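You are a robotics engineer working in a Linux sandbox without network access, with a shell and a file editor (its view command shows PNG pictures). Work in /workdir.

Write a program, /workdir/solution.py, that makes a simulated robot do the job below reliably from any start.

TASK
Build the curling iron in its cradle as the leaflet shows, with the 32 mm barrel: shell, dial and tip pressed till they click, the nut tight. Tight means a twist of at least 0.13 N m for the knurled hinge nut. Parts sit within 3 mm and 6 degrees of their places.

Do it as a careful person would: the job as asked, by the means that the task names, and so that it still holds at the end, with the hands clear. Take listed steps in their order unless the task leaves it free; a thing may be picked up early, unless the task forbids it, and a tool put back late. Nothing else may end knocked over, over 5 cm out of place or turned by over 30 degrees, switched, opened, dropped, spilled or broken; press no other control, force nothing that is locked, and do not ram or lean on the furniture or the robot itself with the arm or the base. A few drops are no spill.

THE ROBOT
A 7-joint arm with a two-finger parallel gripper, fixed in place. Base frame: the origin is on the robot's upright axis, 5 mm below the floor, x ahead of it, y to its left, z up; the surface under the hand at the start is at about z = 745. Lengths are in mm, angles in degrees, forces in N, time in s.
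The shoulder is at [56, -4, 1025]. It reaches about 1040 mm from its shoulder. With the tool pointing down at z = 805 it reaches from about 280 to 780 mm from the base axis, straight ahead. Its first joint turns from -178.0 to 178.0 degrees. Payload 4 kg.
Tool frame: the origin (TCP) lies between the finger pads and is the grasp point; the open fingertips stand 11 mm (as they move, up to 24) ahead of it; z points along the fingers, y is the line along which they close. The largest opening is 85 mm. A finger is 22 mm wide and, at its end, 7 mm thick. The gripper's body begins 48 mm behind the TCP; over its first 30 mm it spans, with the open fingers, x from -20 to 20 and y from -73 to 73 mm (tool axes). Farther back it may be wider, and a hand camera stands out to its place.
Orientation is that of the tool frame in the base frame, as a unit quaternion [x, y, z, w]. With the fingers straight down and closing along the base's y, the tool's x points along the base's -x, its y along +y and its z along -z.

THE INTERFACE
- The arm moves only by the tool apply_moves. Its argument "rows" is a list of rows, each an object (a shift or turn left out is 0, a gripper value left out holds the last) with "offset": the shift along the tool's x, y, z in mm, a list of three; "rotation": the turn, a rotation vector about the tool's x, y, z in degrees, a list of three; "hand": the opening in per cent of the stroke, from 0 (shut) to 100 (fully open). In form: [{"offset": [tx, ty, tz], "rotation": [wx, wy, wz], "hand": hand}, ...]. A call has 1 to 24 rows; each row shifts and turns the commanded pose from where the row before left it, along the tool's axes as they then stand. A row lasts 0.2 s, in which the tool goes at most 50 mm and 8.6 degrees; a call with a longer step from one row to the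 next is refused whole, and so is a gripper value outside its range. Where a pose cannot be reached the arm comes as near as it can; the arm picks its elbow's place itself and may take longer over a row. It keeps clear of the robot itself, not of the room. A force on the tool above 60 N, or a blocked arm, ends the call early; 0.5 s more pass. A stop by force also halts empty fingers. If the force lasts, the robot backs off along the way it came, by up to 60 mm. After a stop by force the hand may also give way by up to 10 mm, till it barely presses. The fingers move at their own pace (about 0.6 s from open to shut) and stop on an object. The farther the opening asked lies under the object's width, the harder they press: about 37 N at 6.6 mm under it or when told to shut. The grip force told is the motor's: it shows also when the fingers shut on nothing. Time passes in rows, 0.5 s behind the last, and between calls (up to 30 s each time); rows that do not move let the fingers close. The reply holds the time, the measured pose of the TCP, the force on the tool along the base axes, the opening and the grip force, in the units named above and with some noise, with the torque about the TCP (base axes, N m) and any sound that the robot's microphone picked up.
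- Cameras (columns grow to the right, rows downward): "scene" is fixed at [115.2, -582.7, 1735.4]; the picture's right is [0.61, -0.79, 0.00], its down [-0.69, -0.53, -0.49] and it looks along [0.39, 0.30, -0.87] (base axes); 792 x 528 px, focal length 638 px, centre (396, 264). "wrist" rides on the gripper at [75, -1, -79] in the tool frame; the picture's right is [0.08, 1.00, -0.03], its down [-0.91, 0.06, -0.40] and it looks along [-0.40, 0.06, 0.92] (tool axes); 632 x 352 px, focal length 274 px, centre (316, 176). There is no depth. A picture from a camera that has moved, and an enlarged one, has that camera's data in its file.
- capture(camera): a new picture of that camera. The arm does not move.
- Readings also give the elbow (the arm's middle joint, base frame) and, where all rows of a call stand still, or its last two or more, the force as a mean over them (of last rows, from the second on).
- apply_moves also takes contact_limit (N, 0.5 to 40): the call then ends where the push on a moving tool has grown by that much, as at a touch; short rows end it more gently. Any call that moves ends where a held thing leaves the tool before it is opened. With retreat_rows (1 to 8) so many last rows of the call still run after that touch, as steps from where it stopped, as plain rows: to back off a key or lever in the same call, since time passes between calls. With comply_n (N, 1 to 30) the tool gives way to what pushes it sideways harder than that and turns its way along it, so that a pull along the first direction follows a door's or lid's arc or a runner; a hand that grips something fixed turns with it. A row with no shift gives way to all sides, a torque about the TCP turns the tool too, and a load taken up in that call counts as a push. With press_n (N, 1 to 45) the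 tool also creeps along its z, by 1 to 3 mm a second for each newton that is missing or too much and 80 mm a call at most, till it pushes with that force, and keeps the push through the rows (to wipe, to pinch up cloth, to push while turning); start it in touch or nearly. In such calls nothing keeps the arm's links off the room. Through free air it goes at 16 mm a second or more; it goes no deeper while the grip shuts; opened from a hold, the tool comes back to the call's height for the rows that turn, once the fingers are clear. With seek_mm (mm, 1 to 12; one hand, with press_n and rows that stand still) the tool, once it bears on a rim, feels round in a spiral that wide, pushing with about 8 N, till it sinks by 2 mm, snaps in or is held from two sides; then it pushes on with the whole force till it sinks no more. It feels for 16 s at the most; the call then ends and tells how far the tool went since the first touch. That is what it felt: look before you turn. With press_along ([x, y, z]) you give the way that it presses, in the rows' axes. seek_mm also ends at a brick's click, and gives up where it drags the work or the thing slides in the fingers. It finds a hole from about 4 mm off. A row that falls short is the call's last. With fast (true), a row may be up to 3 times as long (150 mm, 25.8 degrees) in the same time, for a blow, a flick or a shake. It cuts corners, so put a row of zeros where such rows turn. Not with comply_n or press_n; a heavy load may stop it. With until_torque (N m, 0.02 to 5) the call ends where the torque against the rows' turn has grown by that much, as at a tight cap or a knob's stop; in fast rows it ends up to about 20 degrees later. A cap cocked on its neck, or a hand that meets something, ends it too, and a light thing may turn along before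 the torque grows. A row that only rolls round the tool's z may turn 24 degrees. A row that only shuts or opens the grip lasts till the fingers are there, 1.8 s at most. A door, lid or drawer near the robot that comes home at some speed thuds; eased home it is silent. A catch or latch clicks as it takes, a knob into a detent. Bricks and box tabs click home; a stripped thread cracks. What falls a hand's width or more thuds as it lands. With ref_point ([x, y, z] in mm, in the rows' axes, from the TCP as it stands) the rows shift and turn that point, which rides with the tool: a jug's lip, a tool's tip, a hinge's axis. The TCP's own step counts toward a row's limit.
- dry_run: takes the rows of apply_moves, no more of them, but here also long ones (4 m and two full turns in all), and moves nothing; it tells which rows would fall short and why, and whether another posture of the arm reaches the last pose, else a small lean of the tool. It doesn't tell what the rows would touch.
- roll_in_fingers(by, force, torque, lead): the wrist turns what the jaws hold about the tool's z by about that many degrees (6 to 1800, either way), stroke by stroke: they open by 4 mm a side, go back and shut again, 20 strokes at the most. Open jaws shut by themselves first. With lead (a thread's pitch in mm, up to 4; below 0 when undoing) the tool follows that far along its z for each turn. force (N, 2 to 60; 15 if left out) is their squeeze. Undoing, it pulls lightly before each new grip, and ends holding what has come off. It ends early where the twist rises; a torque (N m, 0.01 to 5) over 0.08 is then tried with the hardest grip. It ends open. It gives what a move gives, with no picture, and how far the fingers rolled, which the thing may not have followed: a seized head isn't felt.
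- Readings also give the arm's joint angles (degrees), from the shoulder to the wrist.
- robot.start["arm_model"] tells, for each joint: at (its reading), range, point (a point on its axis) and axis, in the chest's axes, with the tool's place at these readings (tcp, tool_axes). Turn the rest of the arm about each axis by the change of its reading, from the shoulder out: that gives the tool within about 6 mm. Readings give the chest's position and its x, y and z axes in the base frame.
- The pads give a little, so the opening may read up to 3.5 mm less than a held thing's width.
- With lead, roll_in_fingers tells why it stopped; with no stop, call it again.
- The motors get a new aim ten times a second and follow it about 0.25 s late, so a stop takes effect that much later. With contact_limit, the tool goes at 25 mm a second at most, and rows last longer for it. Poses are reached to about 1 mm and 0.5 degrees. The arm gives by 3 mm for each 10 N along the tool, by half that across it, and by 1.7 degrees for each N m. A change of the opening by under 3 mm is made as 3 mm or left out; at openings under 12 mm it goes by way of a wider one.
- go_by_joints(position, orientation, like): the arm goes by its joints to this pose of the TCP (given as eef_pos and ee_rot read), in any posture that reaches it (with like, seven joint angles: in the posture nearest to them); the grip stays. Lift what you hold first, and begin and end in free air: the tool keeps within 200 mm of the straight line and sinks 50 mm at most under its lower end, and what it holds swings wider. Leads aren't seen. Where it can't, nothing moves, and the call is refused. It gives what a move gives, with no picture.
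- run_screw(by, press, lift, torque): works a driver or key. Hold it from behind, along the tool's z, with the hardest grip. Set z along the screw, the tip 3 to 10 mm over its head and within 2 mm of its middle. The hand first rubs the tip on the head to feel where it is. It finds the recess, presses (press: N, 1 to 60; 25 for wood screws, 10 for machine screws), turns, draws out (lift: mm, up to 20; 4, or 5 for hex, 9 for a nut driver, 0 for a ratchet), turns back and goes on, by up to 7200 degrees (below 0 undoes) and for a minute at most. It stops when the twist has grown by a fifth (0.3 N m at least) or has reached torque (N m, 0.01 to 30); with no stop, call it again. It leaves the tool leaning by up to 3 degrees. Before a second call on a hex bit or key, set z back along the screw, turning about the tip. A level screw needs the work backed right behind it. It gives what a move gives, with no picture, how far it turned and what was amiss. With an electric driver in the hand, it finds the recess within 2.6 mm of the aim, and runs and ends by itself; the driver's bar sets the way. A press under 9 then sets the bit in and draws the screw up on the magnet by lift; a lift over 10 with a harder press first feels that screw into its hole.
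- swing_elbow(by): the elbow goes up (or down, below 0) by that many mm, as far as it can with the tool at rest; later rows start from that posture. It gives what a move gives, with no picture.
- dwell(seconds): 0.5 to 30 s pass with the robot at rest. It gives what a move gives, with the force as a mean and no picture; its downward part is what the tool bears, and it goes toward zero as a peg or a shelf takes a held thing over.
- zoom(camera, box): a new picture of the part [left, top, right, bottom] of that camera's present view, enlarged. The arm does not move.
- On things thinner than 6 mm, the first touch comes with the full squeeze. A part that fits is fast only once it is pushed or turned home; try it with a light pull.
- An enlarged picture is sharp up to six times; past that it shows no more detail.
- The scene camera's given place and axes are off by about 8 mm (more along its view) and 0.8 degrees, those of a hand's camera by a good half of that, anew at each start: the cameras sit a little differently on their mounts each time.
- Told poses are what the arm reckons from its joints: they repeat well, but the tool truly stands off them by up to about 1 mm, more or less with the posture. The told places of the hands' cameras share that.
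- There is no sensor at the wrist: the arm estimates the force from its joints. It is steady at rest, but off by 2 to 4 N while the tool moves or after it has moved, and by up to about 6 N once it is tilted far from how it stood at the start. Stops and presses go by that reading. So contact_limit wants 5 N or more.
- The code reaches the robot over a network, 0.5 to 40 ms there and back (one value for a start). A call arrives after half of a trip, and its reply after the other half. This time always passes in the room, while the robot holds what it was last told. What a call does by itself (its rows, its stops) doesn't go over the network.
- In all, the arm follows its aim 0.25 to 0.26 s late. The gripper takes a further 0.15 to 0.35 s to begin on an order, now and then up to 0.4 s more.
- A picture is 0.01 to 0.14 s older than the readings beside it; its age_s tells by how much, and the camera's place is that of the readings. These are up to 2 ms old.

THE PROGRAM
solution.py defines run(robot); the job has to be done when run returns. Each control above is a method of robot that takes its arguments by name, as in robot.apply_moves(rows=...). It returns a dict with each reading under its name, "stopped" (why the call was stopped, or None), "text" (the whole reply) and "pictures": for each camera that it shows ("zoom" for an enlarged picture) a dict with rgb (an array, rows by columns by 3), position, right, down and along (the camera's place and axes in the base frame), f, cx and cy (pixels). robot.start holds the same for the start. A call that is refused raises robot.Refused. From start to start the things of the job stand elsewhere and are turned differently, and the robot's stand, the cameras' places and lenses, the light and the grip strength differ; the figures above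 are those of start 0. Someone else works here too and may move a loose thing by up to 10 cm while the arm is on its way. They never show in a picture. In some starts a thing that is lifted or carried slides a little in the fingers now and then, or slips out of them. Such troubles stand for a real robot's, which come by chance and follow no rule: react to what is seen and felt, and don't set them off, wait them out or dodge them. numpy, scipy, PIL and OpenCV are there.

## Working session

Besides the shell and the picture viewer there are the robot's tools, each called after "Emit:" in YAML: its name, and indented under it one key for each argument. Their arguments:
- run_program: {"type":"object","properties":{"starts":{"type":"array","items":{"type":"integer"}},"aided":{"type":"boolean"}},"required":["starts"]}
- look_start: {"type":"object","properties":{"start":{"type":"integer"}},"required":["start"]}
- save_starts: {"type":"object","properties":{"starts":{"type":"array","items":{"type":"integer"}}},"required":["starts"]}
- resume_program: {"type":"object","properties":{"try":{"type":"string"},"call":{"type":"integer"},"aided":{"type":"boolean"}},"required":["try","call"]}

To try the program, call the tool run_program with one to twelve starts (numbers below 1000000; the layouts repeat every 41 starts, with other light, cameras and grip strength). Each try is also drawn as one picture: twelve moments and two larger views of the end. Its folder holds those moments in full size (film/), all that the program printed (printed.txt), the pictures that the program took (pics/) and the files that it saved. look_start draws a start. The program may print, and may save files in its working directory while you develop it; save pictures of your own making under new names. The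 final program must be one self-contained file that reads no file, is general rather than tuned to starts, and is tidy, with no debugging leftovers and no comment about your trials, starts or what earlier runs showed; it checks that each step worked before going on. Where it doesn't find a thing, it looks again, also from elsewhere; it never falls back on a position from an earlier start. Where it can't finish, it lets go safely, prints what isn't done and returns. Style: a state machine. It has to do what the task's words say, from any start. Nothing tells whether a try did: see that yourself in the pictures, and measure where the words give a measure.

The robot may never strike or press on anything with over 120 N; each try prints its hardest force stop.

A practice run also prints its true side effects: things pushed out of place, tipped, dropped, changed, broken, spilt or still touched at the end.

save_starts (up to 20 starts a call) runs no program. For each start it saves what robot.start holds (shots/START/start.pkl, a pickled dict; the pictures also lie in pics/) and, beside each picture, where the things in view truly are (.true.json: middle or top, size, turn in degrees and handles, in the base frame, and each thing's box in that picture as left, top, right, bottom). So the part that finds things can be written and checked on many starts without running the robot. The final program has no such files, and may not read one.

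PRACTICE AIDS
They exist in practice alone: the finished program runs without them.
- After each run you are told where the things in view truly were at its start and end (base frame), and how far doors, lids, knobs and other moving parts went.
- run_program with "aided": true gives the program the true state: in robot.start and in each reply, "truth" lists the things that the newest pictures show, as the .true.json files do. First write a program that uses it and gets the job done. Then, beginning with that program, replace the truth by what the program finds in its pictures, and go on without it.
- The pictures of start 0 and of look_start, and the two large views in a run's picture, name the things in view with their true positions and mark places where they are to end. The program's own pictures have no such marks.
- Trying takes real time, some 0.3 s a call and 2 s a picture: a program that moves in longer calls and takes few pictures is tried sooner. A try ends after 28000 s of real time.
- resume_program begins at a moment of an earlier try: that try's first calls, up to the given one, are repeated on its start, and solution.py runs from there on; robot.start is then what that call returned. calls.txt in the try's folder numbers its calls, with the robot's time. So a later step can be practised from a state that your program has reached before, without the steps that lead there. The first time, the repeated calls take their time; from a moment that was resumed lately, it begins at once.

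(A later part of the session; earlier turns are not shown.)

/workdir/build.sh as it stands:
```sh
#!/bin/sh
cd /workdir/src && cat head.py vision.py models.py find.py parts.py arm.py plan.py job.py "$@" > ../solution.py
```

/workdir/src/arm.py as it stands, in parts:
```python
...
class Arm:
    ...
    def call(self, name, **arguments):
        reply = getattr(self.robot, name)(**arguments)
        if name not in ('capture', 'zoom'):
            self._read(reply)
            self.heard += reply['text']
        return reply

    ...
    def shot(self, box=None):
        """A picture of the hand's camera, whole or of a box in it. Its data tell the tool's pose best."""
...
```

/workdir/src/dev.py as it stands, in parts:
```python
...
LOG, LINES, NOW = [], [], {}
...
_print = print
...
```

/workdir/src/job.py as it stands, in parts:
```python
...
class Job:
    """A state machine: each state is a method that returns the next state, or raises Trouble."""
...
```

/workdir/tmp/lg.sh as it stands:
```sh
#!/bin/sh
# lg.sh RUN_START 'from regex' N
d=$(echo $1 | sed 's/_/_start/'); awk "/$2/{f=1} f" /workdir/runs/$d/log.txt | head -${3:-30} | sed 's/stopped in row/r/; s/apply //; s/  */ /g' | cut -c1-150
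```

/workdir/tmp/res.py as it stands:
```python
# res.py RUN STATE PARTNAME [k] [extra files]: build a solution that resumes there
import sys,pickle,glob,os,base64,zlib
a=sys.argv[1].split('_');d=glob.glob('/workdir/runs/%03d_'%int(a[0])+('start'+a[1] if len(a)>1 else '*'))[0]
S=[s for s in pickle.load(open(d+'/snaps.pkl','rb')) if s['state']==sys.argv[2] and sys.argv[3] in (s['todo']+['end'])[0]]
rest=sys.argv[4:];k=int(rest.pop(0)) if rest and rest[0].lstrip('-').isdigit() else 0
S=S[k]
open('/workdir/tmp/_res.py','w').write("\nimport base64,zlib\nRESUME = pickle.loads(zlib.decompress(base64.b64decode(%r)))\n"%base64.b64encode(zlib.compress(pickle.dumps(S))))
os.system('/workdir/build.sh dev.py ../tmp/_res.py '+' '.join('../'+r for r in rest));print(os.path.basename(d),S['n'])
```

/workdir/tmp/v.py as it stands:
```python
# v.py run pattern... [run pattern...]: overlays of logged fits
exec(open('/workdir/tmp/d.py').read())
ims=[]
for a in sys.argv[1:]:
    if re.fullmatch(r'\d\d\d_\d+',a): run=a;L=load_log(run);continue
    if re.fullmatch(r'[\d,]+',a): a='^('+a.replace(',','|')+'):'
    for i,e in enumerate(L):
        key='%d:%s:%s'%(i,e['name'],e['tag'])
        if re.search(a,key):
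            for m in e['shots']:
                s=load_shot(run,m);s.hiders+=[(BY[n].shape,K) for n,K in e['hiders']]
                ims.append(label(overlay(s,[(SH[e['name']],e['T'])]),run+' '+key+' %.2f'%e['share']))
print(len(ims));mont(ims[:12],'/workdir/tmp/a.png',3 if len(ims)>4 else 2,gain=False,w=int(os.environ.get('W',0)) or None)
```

View /workdir/tmp/a.png

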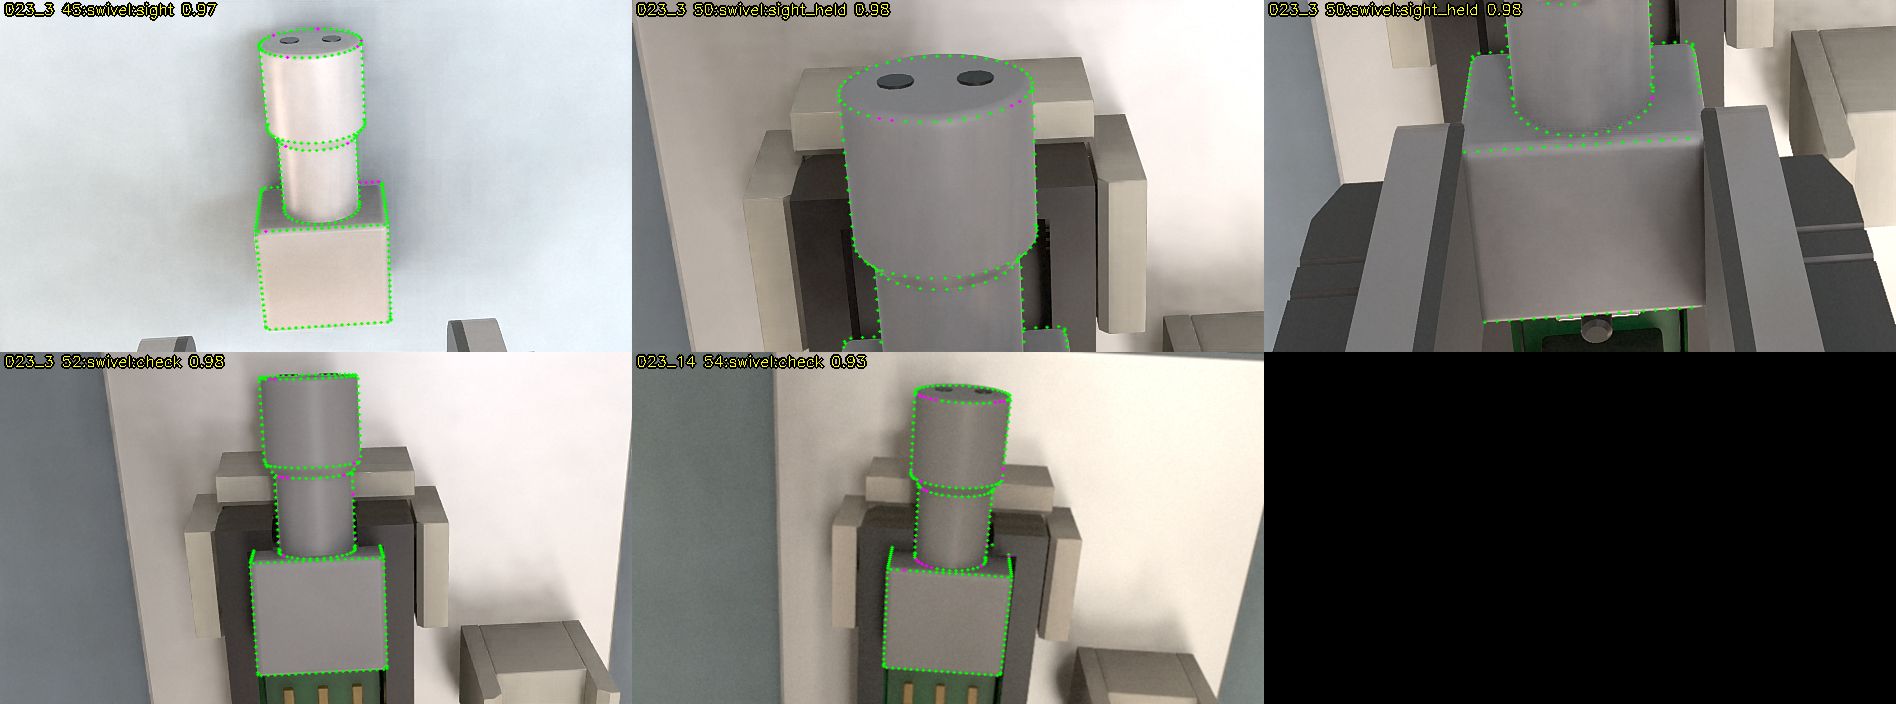

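```bash
cd /workdir && python3 tmp/v.py 023_3 85,88,89,91,95 023_13 93 023_3 70,98
```

```text
12
```

View /workdir/tmp/a.png

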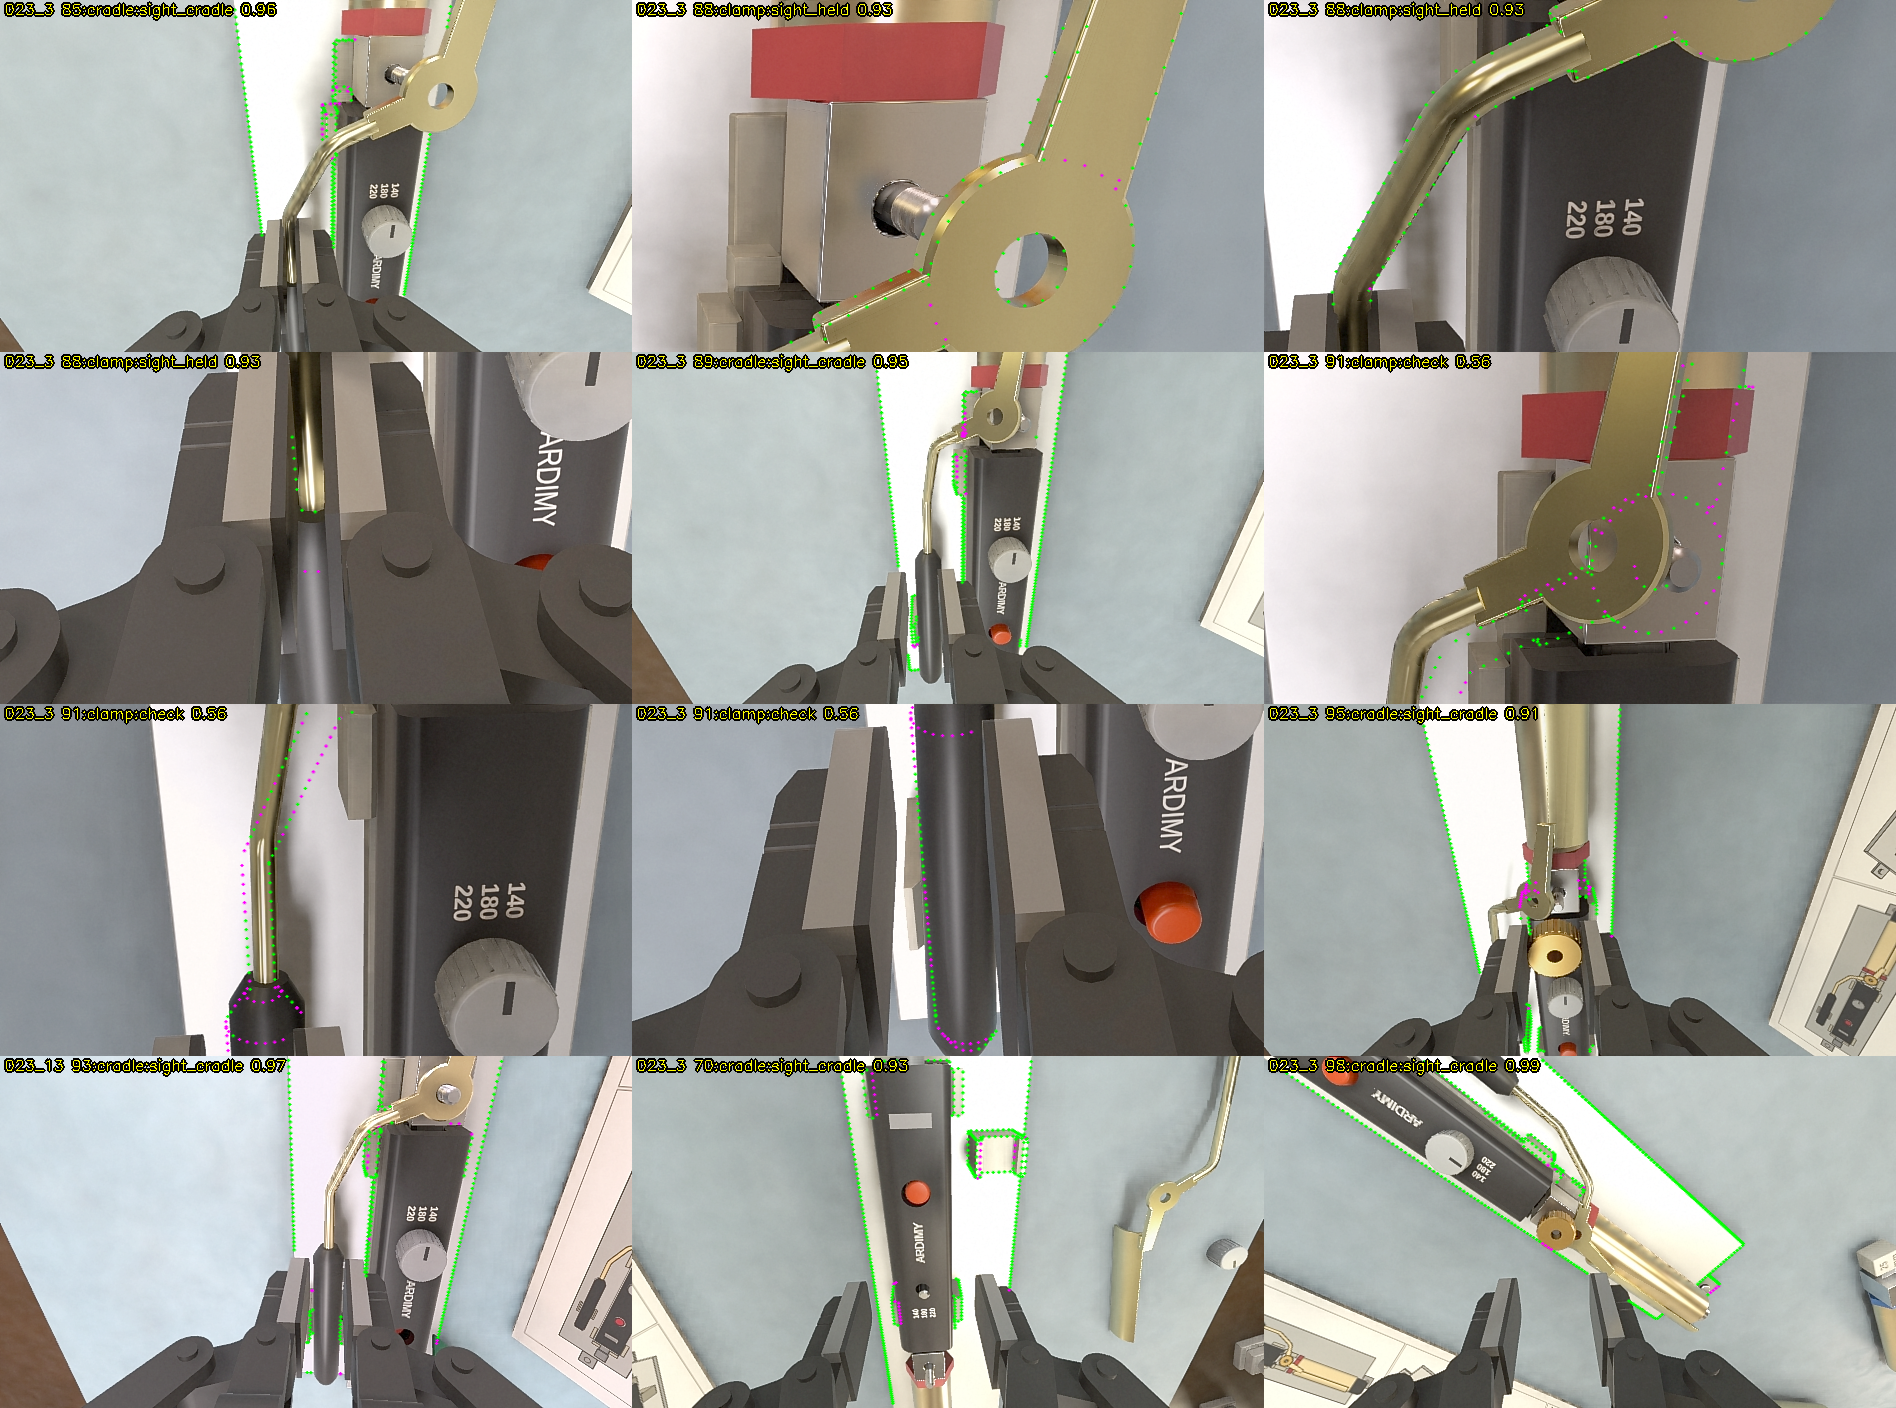

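```bash
cd /workdir && tmp/lg.sh 023_14 'TAKE_STOCK' 24; grep roll_ runs/023_start13/log.txt | cut -c60-; cat > tmp/x8.py <<'E'

def release(self):
    arm = self.arm; NOW['state'] = 'x'
    def tr(): arm.shot(); return [(t['name'][:6], t['centre'], t['yaw']) for t in arm.truth if 'nut' in t['name'] or 'clamp' in t['name']]
    _print(tr())
    for q in (.13, .2, .2, .26, .32, .4, .5, .65, .8):
        r = arm.call('roll_in_fingers', by=90, force=20, torque=q, lead=1)
        _print(q, r['stopped'], r.get('fingers rolled'), [l for l in r['text'].split('\n') if 'heard' in l], tr())
    self.todo = []
Job.release = release
E
python3 tmp/res.py 023_13 release nut tmp/x8.py
```

```text
69 t94 cpu4 TAKE_STOCK lower shell 
 #1 locate 32 mm barrel 1 0.92 [ 0.04 0.01 -0.07 0. -0. 0.19]
 #2 locate 38 mm barrel 1 0.83 [-0.02 0.14 -0.13 0. -0. 0.38]
 #3 locate 25 mm barrel 1 0.86 [ 0.03 -0.25 -0.1 0. -0. -0.12]
 #4 locate board 1 0.94 [ 0.17 -0.3 0.03 0. 0. 0.25]
 #5 locate clamp 2 0.79 [-0.04 1.19 -0.04 0. 0. -0.19]
 #6 locate lower shell 1 0.87 [ -1.04 0.01 -0.21 -0. -0. -179.81]
 #7 locate upper shell 2 0.96 [-0.19 -0.2 0.01 -0. -0. 0.13]
 #8 locate button 1 0.95 [ 0.56 0.17 0. 0. 0. -0. ]
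 #9 locate nut 1 0.95 [-0.47 -0.08 -0. -0. -0. -0. ]
 #10 locate tip 1 0.81 [-0.41 -0.9 -0.02 0. -0. 3.91]
 #11 locate dial 1 0.62 [ 0.46 -0.4 -0.01 0. -0. 0. ]
 #12 locate dial 1 0.40 [ 1.03 -0.37 0. 0. 0. 0. ]
 #13 locate dial 1 0.00 [ 0. 0. 0. 0. 0. -0.]
 #14 locate swivel 1 0.76 [ 0.25 0.11 0.01 -0. 0. 2.66]
!! take_stock: no free way
120 t184 cpu21 RECOVER lower shell 
120 t184 cpu21 LOOK_FOR_PART lower shell 
!! look_for_part: no free way
121 t185 cpu22 RECOVER lower shell 
121 t185 cpu22 LOOK_FOR_PART lower shell 
 #15 locate lower shell 1 0.91 [ -0.75 -0.02 -0.19 -0. -0. -179.95]
134 t199 cpu23 APPROACH lower shell 
 #16 sight lower shell 3 0.99 [ 0.45 0.53 0.08 0. -0. 0.06]
71] gap 34.4  fingers rolled: 1020.0 | strokes: 6
] gap 34.4  fingers rolled: 720.0 | strokes: 5
64] gap 33.7 the twist at the wrist rose to the torque asked for fingers rolled: 406.0 | strokes: 5
023_start13 800
```

Emit:
resume_program:
  try: "023_start13"
  call: 800
  aided: true

```text
start 13: the program ran to its end; ended at 1137 s after 29 calls; force stops 0; side effects: none; picture: runs/029_start13/film.png
truly, at the start (base frame, mm): lower handle shell middle [633.0, -328.0, 768.0], turned 108.0 degrees; medium barrel middle [481.0, 297.0, 760.0], turned 92.0 degrees; control board middle [493.0, -420.0, 761.0], turned -99.0 degrees; cord swivel middle [410.0, -252.0, 752.0], turned 65.0 degrees; power button middle [391.0, 455.0, 753.0], turned 41.0 degrees; iron clamp middle [366.0, -20.0, 757.0], turned -60.0 degrees; upper handle shell middle [497.0, -542.0, 752.0], turned 180.0 degrees; heat dial middle [347.0, 187.0, 750.0], turned -146.0 degrees; knurled hinge nut middle [773.0, -424.0, 750.0], turned -66.0 degrees; cool tip middle [336.0, 288.0, 759.0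], turned -158.0 degrees
truly, at the end (base frame, mm): lower handle shell middle [544.0, -102.0, 785.0], turned -86.0 degrees; medium barrel middle [533.0, 42.0, 778.0], turned -104.0 degrees; control board middle [612.0, -232.0, 754.0], turned 138.0 degrees; power button middle [548.0, -145.0, 778.0], turned 140.0 degrees; iron clamp middle [523.0, -38.0, 787.0], turned -86.0 degrees; upper handle shell middle [545.0, -116.0, 786.0], turned -86.0 degrees; heat dial middle [547.0, -85.0, 802.0], turned -86.0 degrees; knurled hinge nut middle [538.0, -14.0, 806.0], turned 28.0 degrees; cool tip middle [336.0, 288.0, 759.0], turned -158.0 degrees; leaflet middle [723.0, 38.0, 876.0], turned -86.0 degrees; thin barrel middle [409.0, 273.0, 758.0], turned 95.0 degrees; thick barrel middle [552.0, 317.0, 763.0], turned 84.0 degrees
[('iron c', [523.0, -38.0, 787.0], -86.0), ('knurle', [538.0, -15.0, 806.0], 30.0)]
0.13 the twist at the wrist rose to the torque asked for 2.0 [] [('iron c', [523.0, -38.0, 787.0], -86.0), ('knurle', [538.0, -15.0, 806.0], 29.0)]
0.2 the twist at the wrist rose to the torque asked for 2.0 [] [('iron c', [523.0, -38.0, 787.0], -86.0), ('knurle', [538.0, -15.0, 806.0], 31.0)]
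0.2 the twist at the wrist rose to the torque asked for 2.0 [] [('iron c', [523.0, -38.0, 787.0], -86.0), ('knurle', [538.0, -15.0, 806.0], 31.0)]
0.26 the twist at the wrist rose to the torque asked for 2.0 [] [('iron c', [523.0, -38.0, 787.0], -86.0), ('knurle', [538.0, -15.0, 806.0], 31.0)]
0.32 the twist at the wrist rose to the torque asked for 2.0 [] [('iron c', [523.0, -38.0, 787.0], -86.0), ('knurle', [538.0, -15.0, 806.0], 31.0)]
0.4 the twist at the wrist rose to the torque asked for 8.0 [] [('iron c', [523.0, -38.0, 787.0], -86.0), ('knurle', [538.0, -15.0, 806.0], 29.0)]
0.5 the twist at the wrist rose to the torque asked for 2.0 [] [('iron c', [523.0, -38.0, 787.0], -86.0), ('knurle', [538.0, -15.0, 806.0], 30.0)]
0.65 the twist at the wrist rose to the torque asked for 47.0 [] [('iron c', [523.0, -38.0, 787.0], -86.0), ('knurle', [538.0, -15.0, 806.0], 29.0)]
0.8 None 90.0 [] [('iron c', [523.0, -38.0, 787.0], -86.0), ('knurle', [538.0, -14.0, 806.0], 28.0)]
829  The curling iron is built.
cpu 1
```

```bash
cd /workdir && cat build.sh && wc -l src/*.py && cat src/head.py src/vision.py
```

```text
#!/bin/sh
cd /workdir/src && cat head.py vision.py models.py find.py parts.py arm.py plan.py job.py "$@" > ../solution.py
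  196 src/arm.py
   86 src/dev.py
  107 src/find.py
   79 src/head.py
  338 src/job.py
  130 src/models.py
   89 src/parts.py
  138 src/plan.py
  332 src/vision.py
 1495 total
"""Builds a curling iron in its cradle, part by part, in the order of the leaflet.

Lengths are in mm, angles in degrees, forces in N. A pose is a 4 x 4 matrix.
"""
from collections import namedtuple
from dataclasses import dataclass
from functools import cached_property, lru_cache
from itertools import product

import cv2
import numpy as np
from scipy.optimize import least_squares
from scipy.spatial.transform import Rotation

# ---------------------------------------------------------------- poses

X, Y, Z = np.eye(3)


def rot(vector):
    return cv2.Rodrigues(np.radians(np.array(vector, float)))[0]


def rotvec(R):
    return Rotation.from_matrix(R).as_rotvec(degrees=True)


def pose(position=(0, 0, 0), R=np.eye(3)):
    T = np.eye(4)
    T[:3, 3], T[:3, :3] = position, R
    return T


def flat(x=0, y=0, z=0, yaw=0):
    return pose((x, y, z), rot(yaw * Z))


def down(position, yaw, pitch=0, roll=0):
    """A tool pose with the fingers down and the camera's side toward the yaw."""
    return pose(position, rot(yaw * Z) @ rot(180 * X) @ rot(pitch * Y) @ rot(roll * X))


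def inv(T):
    return pose(-T[:3, :3].T @ T[:3, 3], T[:3, :3].T)


def apply(T, points):
    return np.asarray(points, float) @ T[:3, :3].T + T[:3, 3]


def raised(T, height):
    return flat(z=height) @ T


def moved(T, frame, d):
    """T shifted and turned by the six numbers d along and about the frame's axes."""
    T = frame @ pose(d[:3], rot(d[3:])) @ inv(frame) @ T
    U, _, V = np.linalg.svd(T[:3, :3])
    return pose(T[:3, 3], U @ V)


def change(A, B, frame=None):
    """The six numbers that move A onto B, along and about the frame's axes."""
    frame = A if frame is None else frame
    D = inv(frame) @ B @ inv(A) @ frame
    return np.r_[D[:3, 3], rotvec(D[:3, :3])]


def heading(vector):
    return np.degrees(np.arctan2(vector[1], vector[0]))


def wrap(angle):
    return (angle + 180) % 360 - 180


def norm(v):
    return np.linalg.norm(v, axis=-1)


# ---------------------------------------------------------------- shapes

class Shape:
    """A rigid thing as convex solids with their edges, for matching against pictures."""

    def __init__(self, spacing=2.0):
        self.spacing = spacing
        self.solids, self.cones, self.corners = [], [], []
        self.points, self.tangents, self.sides = [], [], []
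        self.ready = False

    def _edge(self, a, b, n1, n2):
        length = norm(b - a)
        if length > 1.4:
            n = max(1, int(length / self.spacing + .37))
            self.points += list(a + np.outer((np.arange(n) + .5) / n, b - a))
            self.tangents += [(b - a) / length] * n
            self.sides += [(n1, n2)] * n

    def prism(self, outline, lo, hi, axis=2, at=np.eye(4), edges=True):
        """A convex outline, drawn out from lo to hi along one axis."""
        ends = [apply(at, np.insert(np.array(outline, float), axis, h, 1)) for h in (lo, hi)]
        up, middle = at[:3, axis], ends[0].mean(0)
        normals = np.cross(np.roll(ends[0], -1, 0) - ends[0], up)
        normals /= norm(normals)[:, None]
        normals *= np.sign((ends[0][0] - middle) @ normals[0])
        planes = [np.r_[n, n @ p] for n, p in zip(normals, ends[0])]
        self.solids.append(np.array(planes + [np.r_[-up, -up @ ends[0][0]], np.r_[up, up @ ends[1][0]]]))
        self.corners += [*ends[0], *ends[1]]
        for i in range(len(normals) if edges else 0):
            self._edge(ends[0][i], ends[1][i], normals[i], normals[i - 1])
            for end, n in zip(ends, (-up, up)):
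                self._edge(end[i - 1], end[i], normals[i - 1], n)
        return self

    def box(self, x0, x1, y0, y1, z0, z1, **more):
        x0, x1, y0, y1 = *sorted((x0, x1)), *sorted((y0, y1))
        return self.prism([(x0, y0), (x1, y0), (x1, y1), (x0, y1)], z0, z1, **more)

    def ring(self, centre, axis, radius):
        """A circle that shows on a surface, such as the rim of a hole."""
        u, v = across(np.array(axis, float))
        n = max(12, int(2 * np.pi * radius / self.spacing + .37))
        for a in np.arange(n) * 2 * np.pi / n:
            self.points.append(np.array(centre) + radius * (np.cos(a) * u + np.sin(a) * v))
            self.tangents.append(np.cos(a) * v - np.sin(a) * u)
            self.sides.append((np.zeros(3), np.zeros(3)))
        return self

    def line(self, *points):
        """A chain of edges that show on a surface."""
            self._edge(np.array(a, float), np.array(b, float), np.zeros(3), np.zeros(3))
        return self

    def mark(self, x0, x1, y0, y1, z):
        return self.line((x0, y0, z), (x1, y0, z), (x1, y1, z), (x0, y1, z), (x0, y0, z))

    def lathe(self, origin, axis, profile, rims=True):
        """A turned solid; the profile lists (distance along the axis, radius)."""
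        origin, axis = np.array(origin, float), np.array(axis, float) / norm(axis)
        u, v = across(axis)
        a = np.arange(12) * np.pi / 6
        radial = np.outer(np.cos(a), u) + np.outer(np.sin(a), v)
        for (h0, r0), (h1, r1) in zip(profile, profile[1:]):
            if h1 > h0:
                normals = radial * (h1 - h0) + axis * (r0 - r1)
                normals /= norm(normals)[:, None]
                foot = origin + h0 * axis
                offsets = np.sum(normals * (foot + .965 * r0 * radial), 1)
                caps = [np.r_[-axis, -axis @ foot], np.r_[axis, axis @ foot + h1 - h0]]
                self.solids.append(np.vstack([np.c_[normals, offsets], caps]))
                self.cones.append((origin, axis, h0, r0, h1, r1))
        for h, r in profile:
            self.corners += list(origin + h * axis + r * radial)
            if rims:
                self.ring(origin + h * axis, axis, r)
        return self

    def rod(self, a, b, radius):
        d = np.subtract(b, a)
        return self.lathe(a, d, [(0, radius), (norm(d), radius)], rims=False)

    def _finish(self):
        """Pack the solids, and drop edges that lie in a flat joint of two of them."""
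        self.planes = np.tile([0., 0, 0, 1e6], (len(self.solids), max(map(len, self.solids)), 1))
        for slot, planes in zip(self.planes, self.solids):
            slot[:len(planes)] = planes
        self.corners, self.ready = np.array(self.corners), True
        self.points, self.tangents = np.reshape(self.points, (-1, 3)), np.reshape(self.tangents, (-1, 3))
        n1, n2 = np.reshape(self.sides, (-1, 2, 3)).transpose(1, 0, 2)
        lean = np.sum(n1 * n2, 1)[:, None]
        back1, back2 = n2 - lean * n1, n1 - lean * n2
        beyond = [self.distance(self.points + .2 * d) < 0 for d in (back1 - .5 * n1, back2 - .5 * n2, n1 + n2)]
        self.keep = ~((beyond[0] ^ beyond[1]) & ~beyond[2]) & (lean[:, 0] < .9)

    @property
    def hull(self):
        """The corners of all solids."""
        if not self.ready:
            self._finish()
        return self.corners

    @cached_property
    def cloud(self):
        """Points on all corners and along the edges."""
        return np.vstack([self.hull, self.edges(1e4 * (Z + .01))[0][::3]])

    def distance(self, P):
        """How far these points lie outside the shape, at least; below 0 they lie inside."""
        if not self.ready:
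            self._finish()
        beyond = P @ self.planes[..., :3].reshape(-1, 3).T - self.planes[..., 3].ravel()
        return beyond.reshape(len(P), *self.planes.shape[:2]).max(2).min(1)

    def hides(self, P, eye):
        """Which of these points the shape hides from the eye (all in the shape's frame)."""
        if not self.ready:
            self._finish()
        N = self.planes[..., :3].reshape(-1, 3).astype(np.float32)
        room = (self.planes[..., 3].ravel() - .12 - N @ eye).astype(np.float32)
        rate = (P - eye).astype(np.float32) @ N.T
        rate[rate == 0] = 1e-9
        t = (room / rate).reshape(len(P), *self.planes.shape[:2])
        leaving = (rate > 0).reshape(t.shape)
        return (np.where(leaving, 0, t).max(2) < np.where(leaving, t, 1).min(2)).any(1)

    def edges(self, eye):
        """Points and directions of all sharp edges and of the outlines seen from the eye."""
        if not self.ready:
            self._finish()
        P, D = [self.points[self.keep]], [self.tangents[self.keep]]
        for origin, axis, h0, r0, h1, r1 in self.cones:
            h = (eye - origin) @ axis
            u = eye - origin - h * axis
            c = (r0 + (r1 - r0) * (h - h0) / (h1 - h0)) / max(norm(u), 1e-6)
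            if abs(c) < .95:
                u /= norm(u)
                n = max(1, int((h1 - h0) / self.spacing + .37))
                for side in (-1, 1):
                    w = c * u + side * np.sqrt(1 - c * c) * np.cross(axis, u)
                    a, b = origin + h0 * axis + r0 * w, origin + h1 * axis + r1 * w
                    P.append(a + np.outer((np.arange(n) + .5) / n, b - a))
                    D.append(np.tile((b - a) / norm(b - a), (n, 1)))
        return np.vstack(P), np.vstack(D)


def across(axis):
    u = np.cross(axis, (1, 0, 0) if abs(axis[0]) < .8 else (0, 1, 0))
    u /= norm(u)
    return u, np.cross(axis, u)


# ---------------------------------------------------------------- pictures and matching

def camera_of(picture):
    axes = np.array([picture['right'], picture['down'], picture['along']]).T
    return pose(picture['position'], Rotation.from_matrix(axes).as_matrix())


class Shot:
    """A picture with its camera; `hiders` lists (shape, pose) of what may stand in the way."""

    def __init__(self, picture, fix=np.eye(4), hiders=()):
        self.rgb = np.asarray(picture['rgb'])
        self.told = camera_of(picture)
        self.cam = self.told @ fix
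        self.f, self.centre = picture['f'], np.array([picture['cx'], picture['cy']]) - .5
        self.size = np.array(self.rgb.shape[1::-1])
        self.hiders = list(hiders)
        self.blurs = {}

    def project(self, P):
        Q = apply(inv(self.cam), P)
        return self.centre + self.f * Q[..., :2] / np.maximum(Q[..., 2:], 1)

    def at_height(self, uv, z):
        """The points at height z that show at these pixels."""
        d = (np.asarray(uv, float) - self.centre) / self.f @ self.cam[:3, :2].T + self.cam[:3, 2]
        return self.cam[:3, 3] + d * (z - self.cam[2, 3]) / np.minimum(d[..., 2:], -1e-3)

    def shows(self, P, margin=3):
        uv = self.project(P)
        seen = (uv > margin).all(1) & (uv < self.size - 1 - margin).all(1)
        for shape, T in self.hiders:
            seen[seen] = ~shape.hides(apply(inv(T), P[seen]), apply(inv(T), self.cam[:3, 3]))
        return seen

    def sample(self, uv, blur):
        blur = round(blur * 4) / 4
        if blur not in self.blurs:
            self.blurs[blur] = cv2.GaussianBlur(self.rgb.astype(np.float32), (0, 0), blur)
        uv = uv.astype(np.float32)
        return cv2.remap(self.blurs[blur], uv[..., 0], uv[..., 1], cv2.INTER_LINEAR,
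                         borderMode=cv2.BORDER_REPLICATE)


class Edges:
    """The visible edge points of a shape in one shot, and the contrast found across each of them.

    Offsets are in mm at the point's distance. `grad` is the offset's change for a shift of the point.
    """

    def __init__(self, shot, shape, T, reach, most=600):
        eye = apply(inv(T), shot.cam[:3, 3])
        P, D = shape.edges(eye)
        index = np.flatnonzero(shot.shows(apply(T, P)))
        index = index[::max(1, len(index) // (2 * most))]
        index = index[~shape.hides(P[index], eye)]
        ray = P[index] - eye
        index = index[norm(np.cross(ray, D[index])) > .2 * norm(ray)]
        self.index, self.n = index, len(index)
        self.P, D = apply(T, P[index]), D[index] @ T[:3, :3].T
        self.uv = shot.project(self.P)
        along = shot.project(self.P + .1 * D) - self.uv
        along /= norm(along)[:, None]
        self.normal = along[:, ::-1] * (1, -1)
        Q = apply(inv(shot.cam), self.P)
        self.grad = np.c_[self.normal, -np.sum(self.normal * Q[:, :2], 1) / Q[:, 2]] @ shot.cam[:3, :3].T
        self.scale = shot.f / Q[:, 2]
        self.pixel = 1 / np.median(self.scale) if self.n else 1.
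        self.step = max(self.pixel / 2, reach / 24)
        self.half = int(np.ceil(reach / self.step)) + 2
        self.contrast = np.zeros((self.n, 2 * self.half + 1), np.float32)
        if self.n:
            s = np.arange(-self.half - 1, self.half + 2) * self.step
            uv = self.uv[:, None] + (self.normal * self.scale[:, None])[:, None] * s[:, None]
            blur = max(.5, .7 * self.step / self.pixel)
            line = np.mean([shot.sample(uv + k * max(1, blur) * along[:, None], blur) for k in (-2.4, -1.2, 0, 1.2, 2.4)], 0)
            rise = norm(line[:, 2:] - line[:, :-2]) / np.sqrt(line[:, 1:-1].mean(2) + 15)
            self.contrast = rise / max(2.5 * np.percentile(rise, 30), .12)

    def jacobian(self, frame):
        """Offsets per mm and per degree of the shape's motion along and about the frame's axes."""
        turn = np.cross(self.P - frame[:3, 3], self.grad) * np.pi / 180
        return np.c_[self.grad @ frame[:3, :3], turn @ frame[:3, :3]]

    def peaks(self):
        """The contrast where it stands out from its surroundings, scaled to 0..1."""
        around = cv2.blur(self.contrast, (9, 1), borderType=cv2.BORDER_REPLICATE)
        return np.maximum(self.contrast - around, 0) / (self.contrast + 1.5)

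    def nearest(self, expected, width):
        """Offset and weight of the best edge near the expected offset of each point."""
        c = self.contrast
        left, mid, right = c[:, :-2], c[:, 1:-1], c[:, 2:]
        top = (mid >= left) & (mid > right) & (mid > 1)
        fraction = .5 * (left - right) / np.where(top, left - 2 * mid + right, -1e9)
        offset = (np.arange(1 - self.half, self.half) + fraction) * self.step
        worth = top * mid / (mid + 3) * np.exp(-.5 * ((offset - np.reshape(expected, (-1, 1))) / width) ** 2)
        best = np.arange(self.n), worth.argmax(1)
        return offset[best], worth[best]


def search(shots, shape, T, ranges, frame=None):
    """The pose, within the six ranges about the frame's axes, at which most edges are met."""
    frame = T if frame is None else frame
    ranges = np.array(ranges, float)
    lever = np.r_[1, 1, 1, [norm(np.ptp(shape.hull, axis=0)) / 2 * np.pi / 180] * 3]
    reach = min(norm((ranges * lever)[:3]) + (ranges * lever)[3:].max(), 30)
    sets = [e for e in (Edges(s, shape, T, reach, 400 // len(shots)) for s in shots) if e.n]
    if not sets:
        return T
    step = 1.3 * np.mean([e.step for e in sets])
    while np.prod(2 * np.ceil(ranges * lever / step) + 1) > 30000:
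        step *= 1.1
    axes = [np.linspace(-r, r, 2 * int(np.ceil(r * k / step)) + 1) for r, k in zip(ranges, lever)]
    grid = np.stack(np.meshgrid(*axes), -1).reshape(-1, 6).astype(np.float32)
    total = np.zeros(len(grid))
    for e in sets:
        worth = cv2.GaussianBlur(e.peaks(), (7, 1), .5 * step / e.step)
        worth[:, [0, -1]] = 0
        for row, J in zip(worth, (e.jacobian(frame) / e.step).astype(np.float32)):
            total += row.take((grid @ J + e.half + .5).astype(np.int32), mode='clip')
    return moved(T, frame, grid[total.argmax()].astype(float))


Fit = namedtuple('Fit', 'pose share information')


def refine(shots, shape, T, free, frame=None, prior=None, widths=(1.2, .6, .3)):
    """Pull the pose onto the nearest edges. `free` tells how far it may stray from the prior on each axis.

    Gives the pose, the share of edge points that were met, and how firmly they hold it on the frame's axes.
    """
    frame = T if frame is None else frame
    prior = T if prior is None else prior
    H = hold = np.diag(1 / np.maximum(free, 1e-4) ** 2)
    share = 0.
    for width in widths:
        sets = [e for e in (Edges(s, shape, T, 3 * width + 1) for s in shots) if e.n]
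        if sum(e.n for e in sets) < 8:
            return Fit(T, 0., hold)
        off, d = change(prior, T, frame), np.zeros(6)
        for _ in range(5):
            H, g, met = hold.copy(), -hold @ off, []
            for e in sets:
                J = e.jacobian(frame)
                offset, worth = e.nearest(J @ d, max(width, e.pixel))
                weight = worth / (.3 + e.pixel) ** 2
                H += (J.T * weight) @ J
                g += (J.T * weight) @ offset
                met.append((worth > .2) & (abs(offset - J @ d) < .35 + .5 * e.pixel))
            d = np.linalg.solve(H, g)
        T, share = moved(T, frame, d), np.concatenate(met).mean()
    return Fit(T, share, H)



def calibrate(shots, shape, T, fix):
    """How the camera truly sits on the hand, from shots of one level thing taken from all sides.

    Gives the thing's pose, the camera's correction and the share of edge points that were met.
    """
    def misfit(v):
        true = moved(T, T, np.r_[v[6:9], 0, 0, v[9]])
        rows = [weight @ change(fit.pose, moved(true, shot.cam, -v[:6]), T)
                for shot, fit, weight in zip(shots, fits, weights)]
        return np.r_[np.ravel(rows), (change(np.eye(4), fix) + v[:6]) / (6, 6, 6, .6, .6, .6)]

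    for reach in (12, 3, 0):
        fits = []
        for shot in shots:
            shot.cam = shot.told @ fix
            start = search([shot], shape, T, reach * np.array([1, 1, .7, 0, 0, .1])) if reach else T
            fits.append(refine([shot], shape, start, (9, 9, 9, 1, 1, 1), T))
        spreads = [np.linalg.inv(fit.information) + np.diag([.3, .3, .3, .03, .03, .03]) ** 2 for fit in fits]
        weights = [np.linalg.cholesky(np.linalg.inv(spread)).T for spread in spreads]
        v = least_squares(misfit, np.zeros(10), loss='soft_l1', f_scale=2).x
        T, fix = moved(T, T, np.r_[v[6:9], 0, 0, v[9]]), fix @ pose(v[:3], rot(v[3:6]))
    return T, fix, np.median([fit.share for fit in fits])
```

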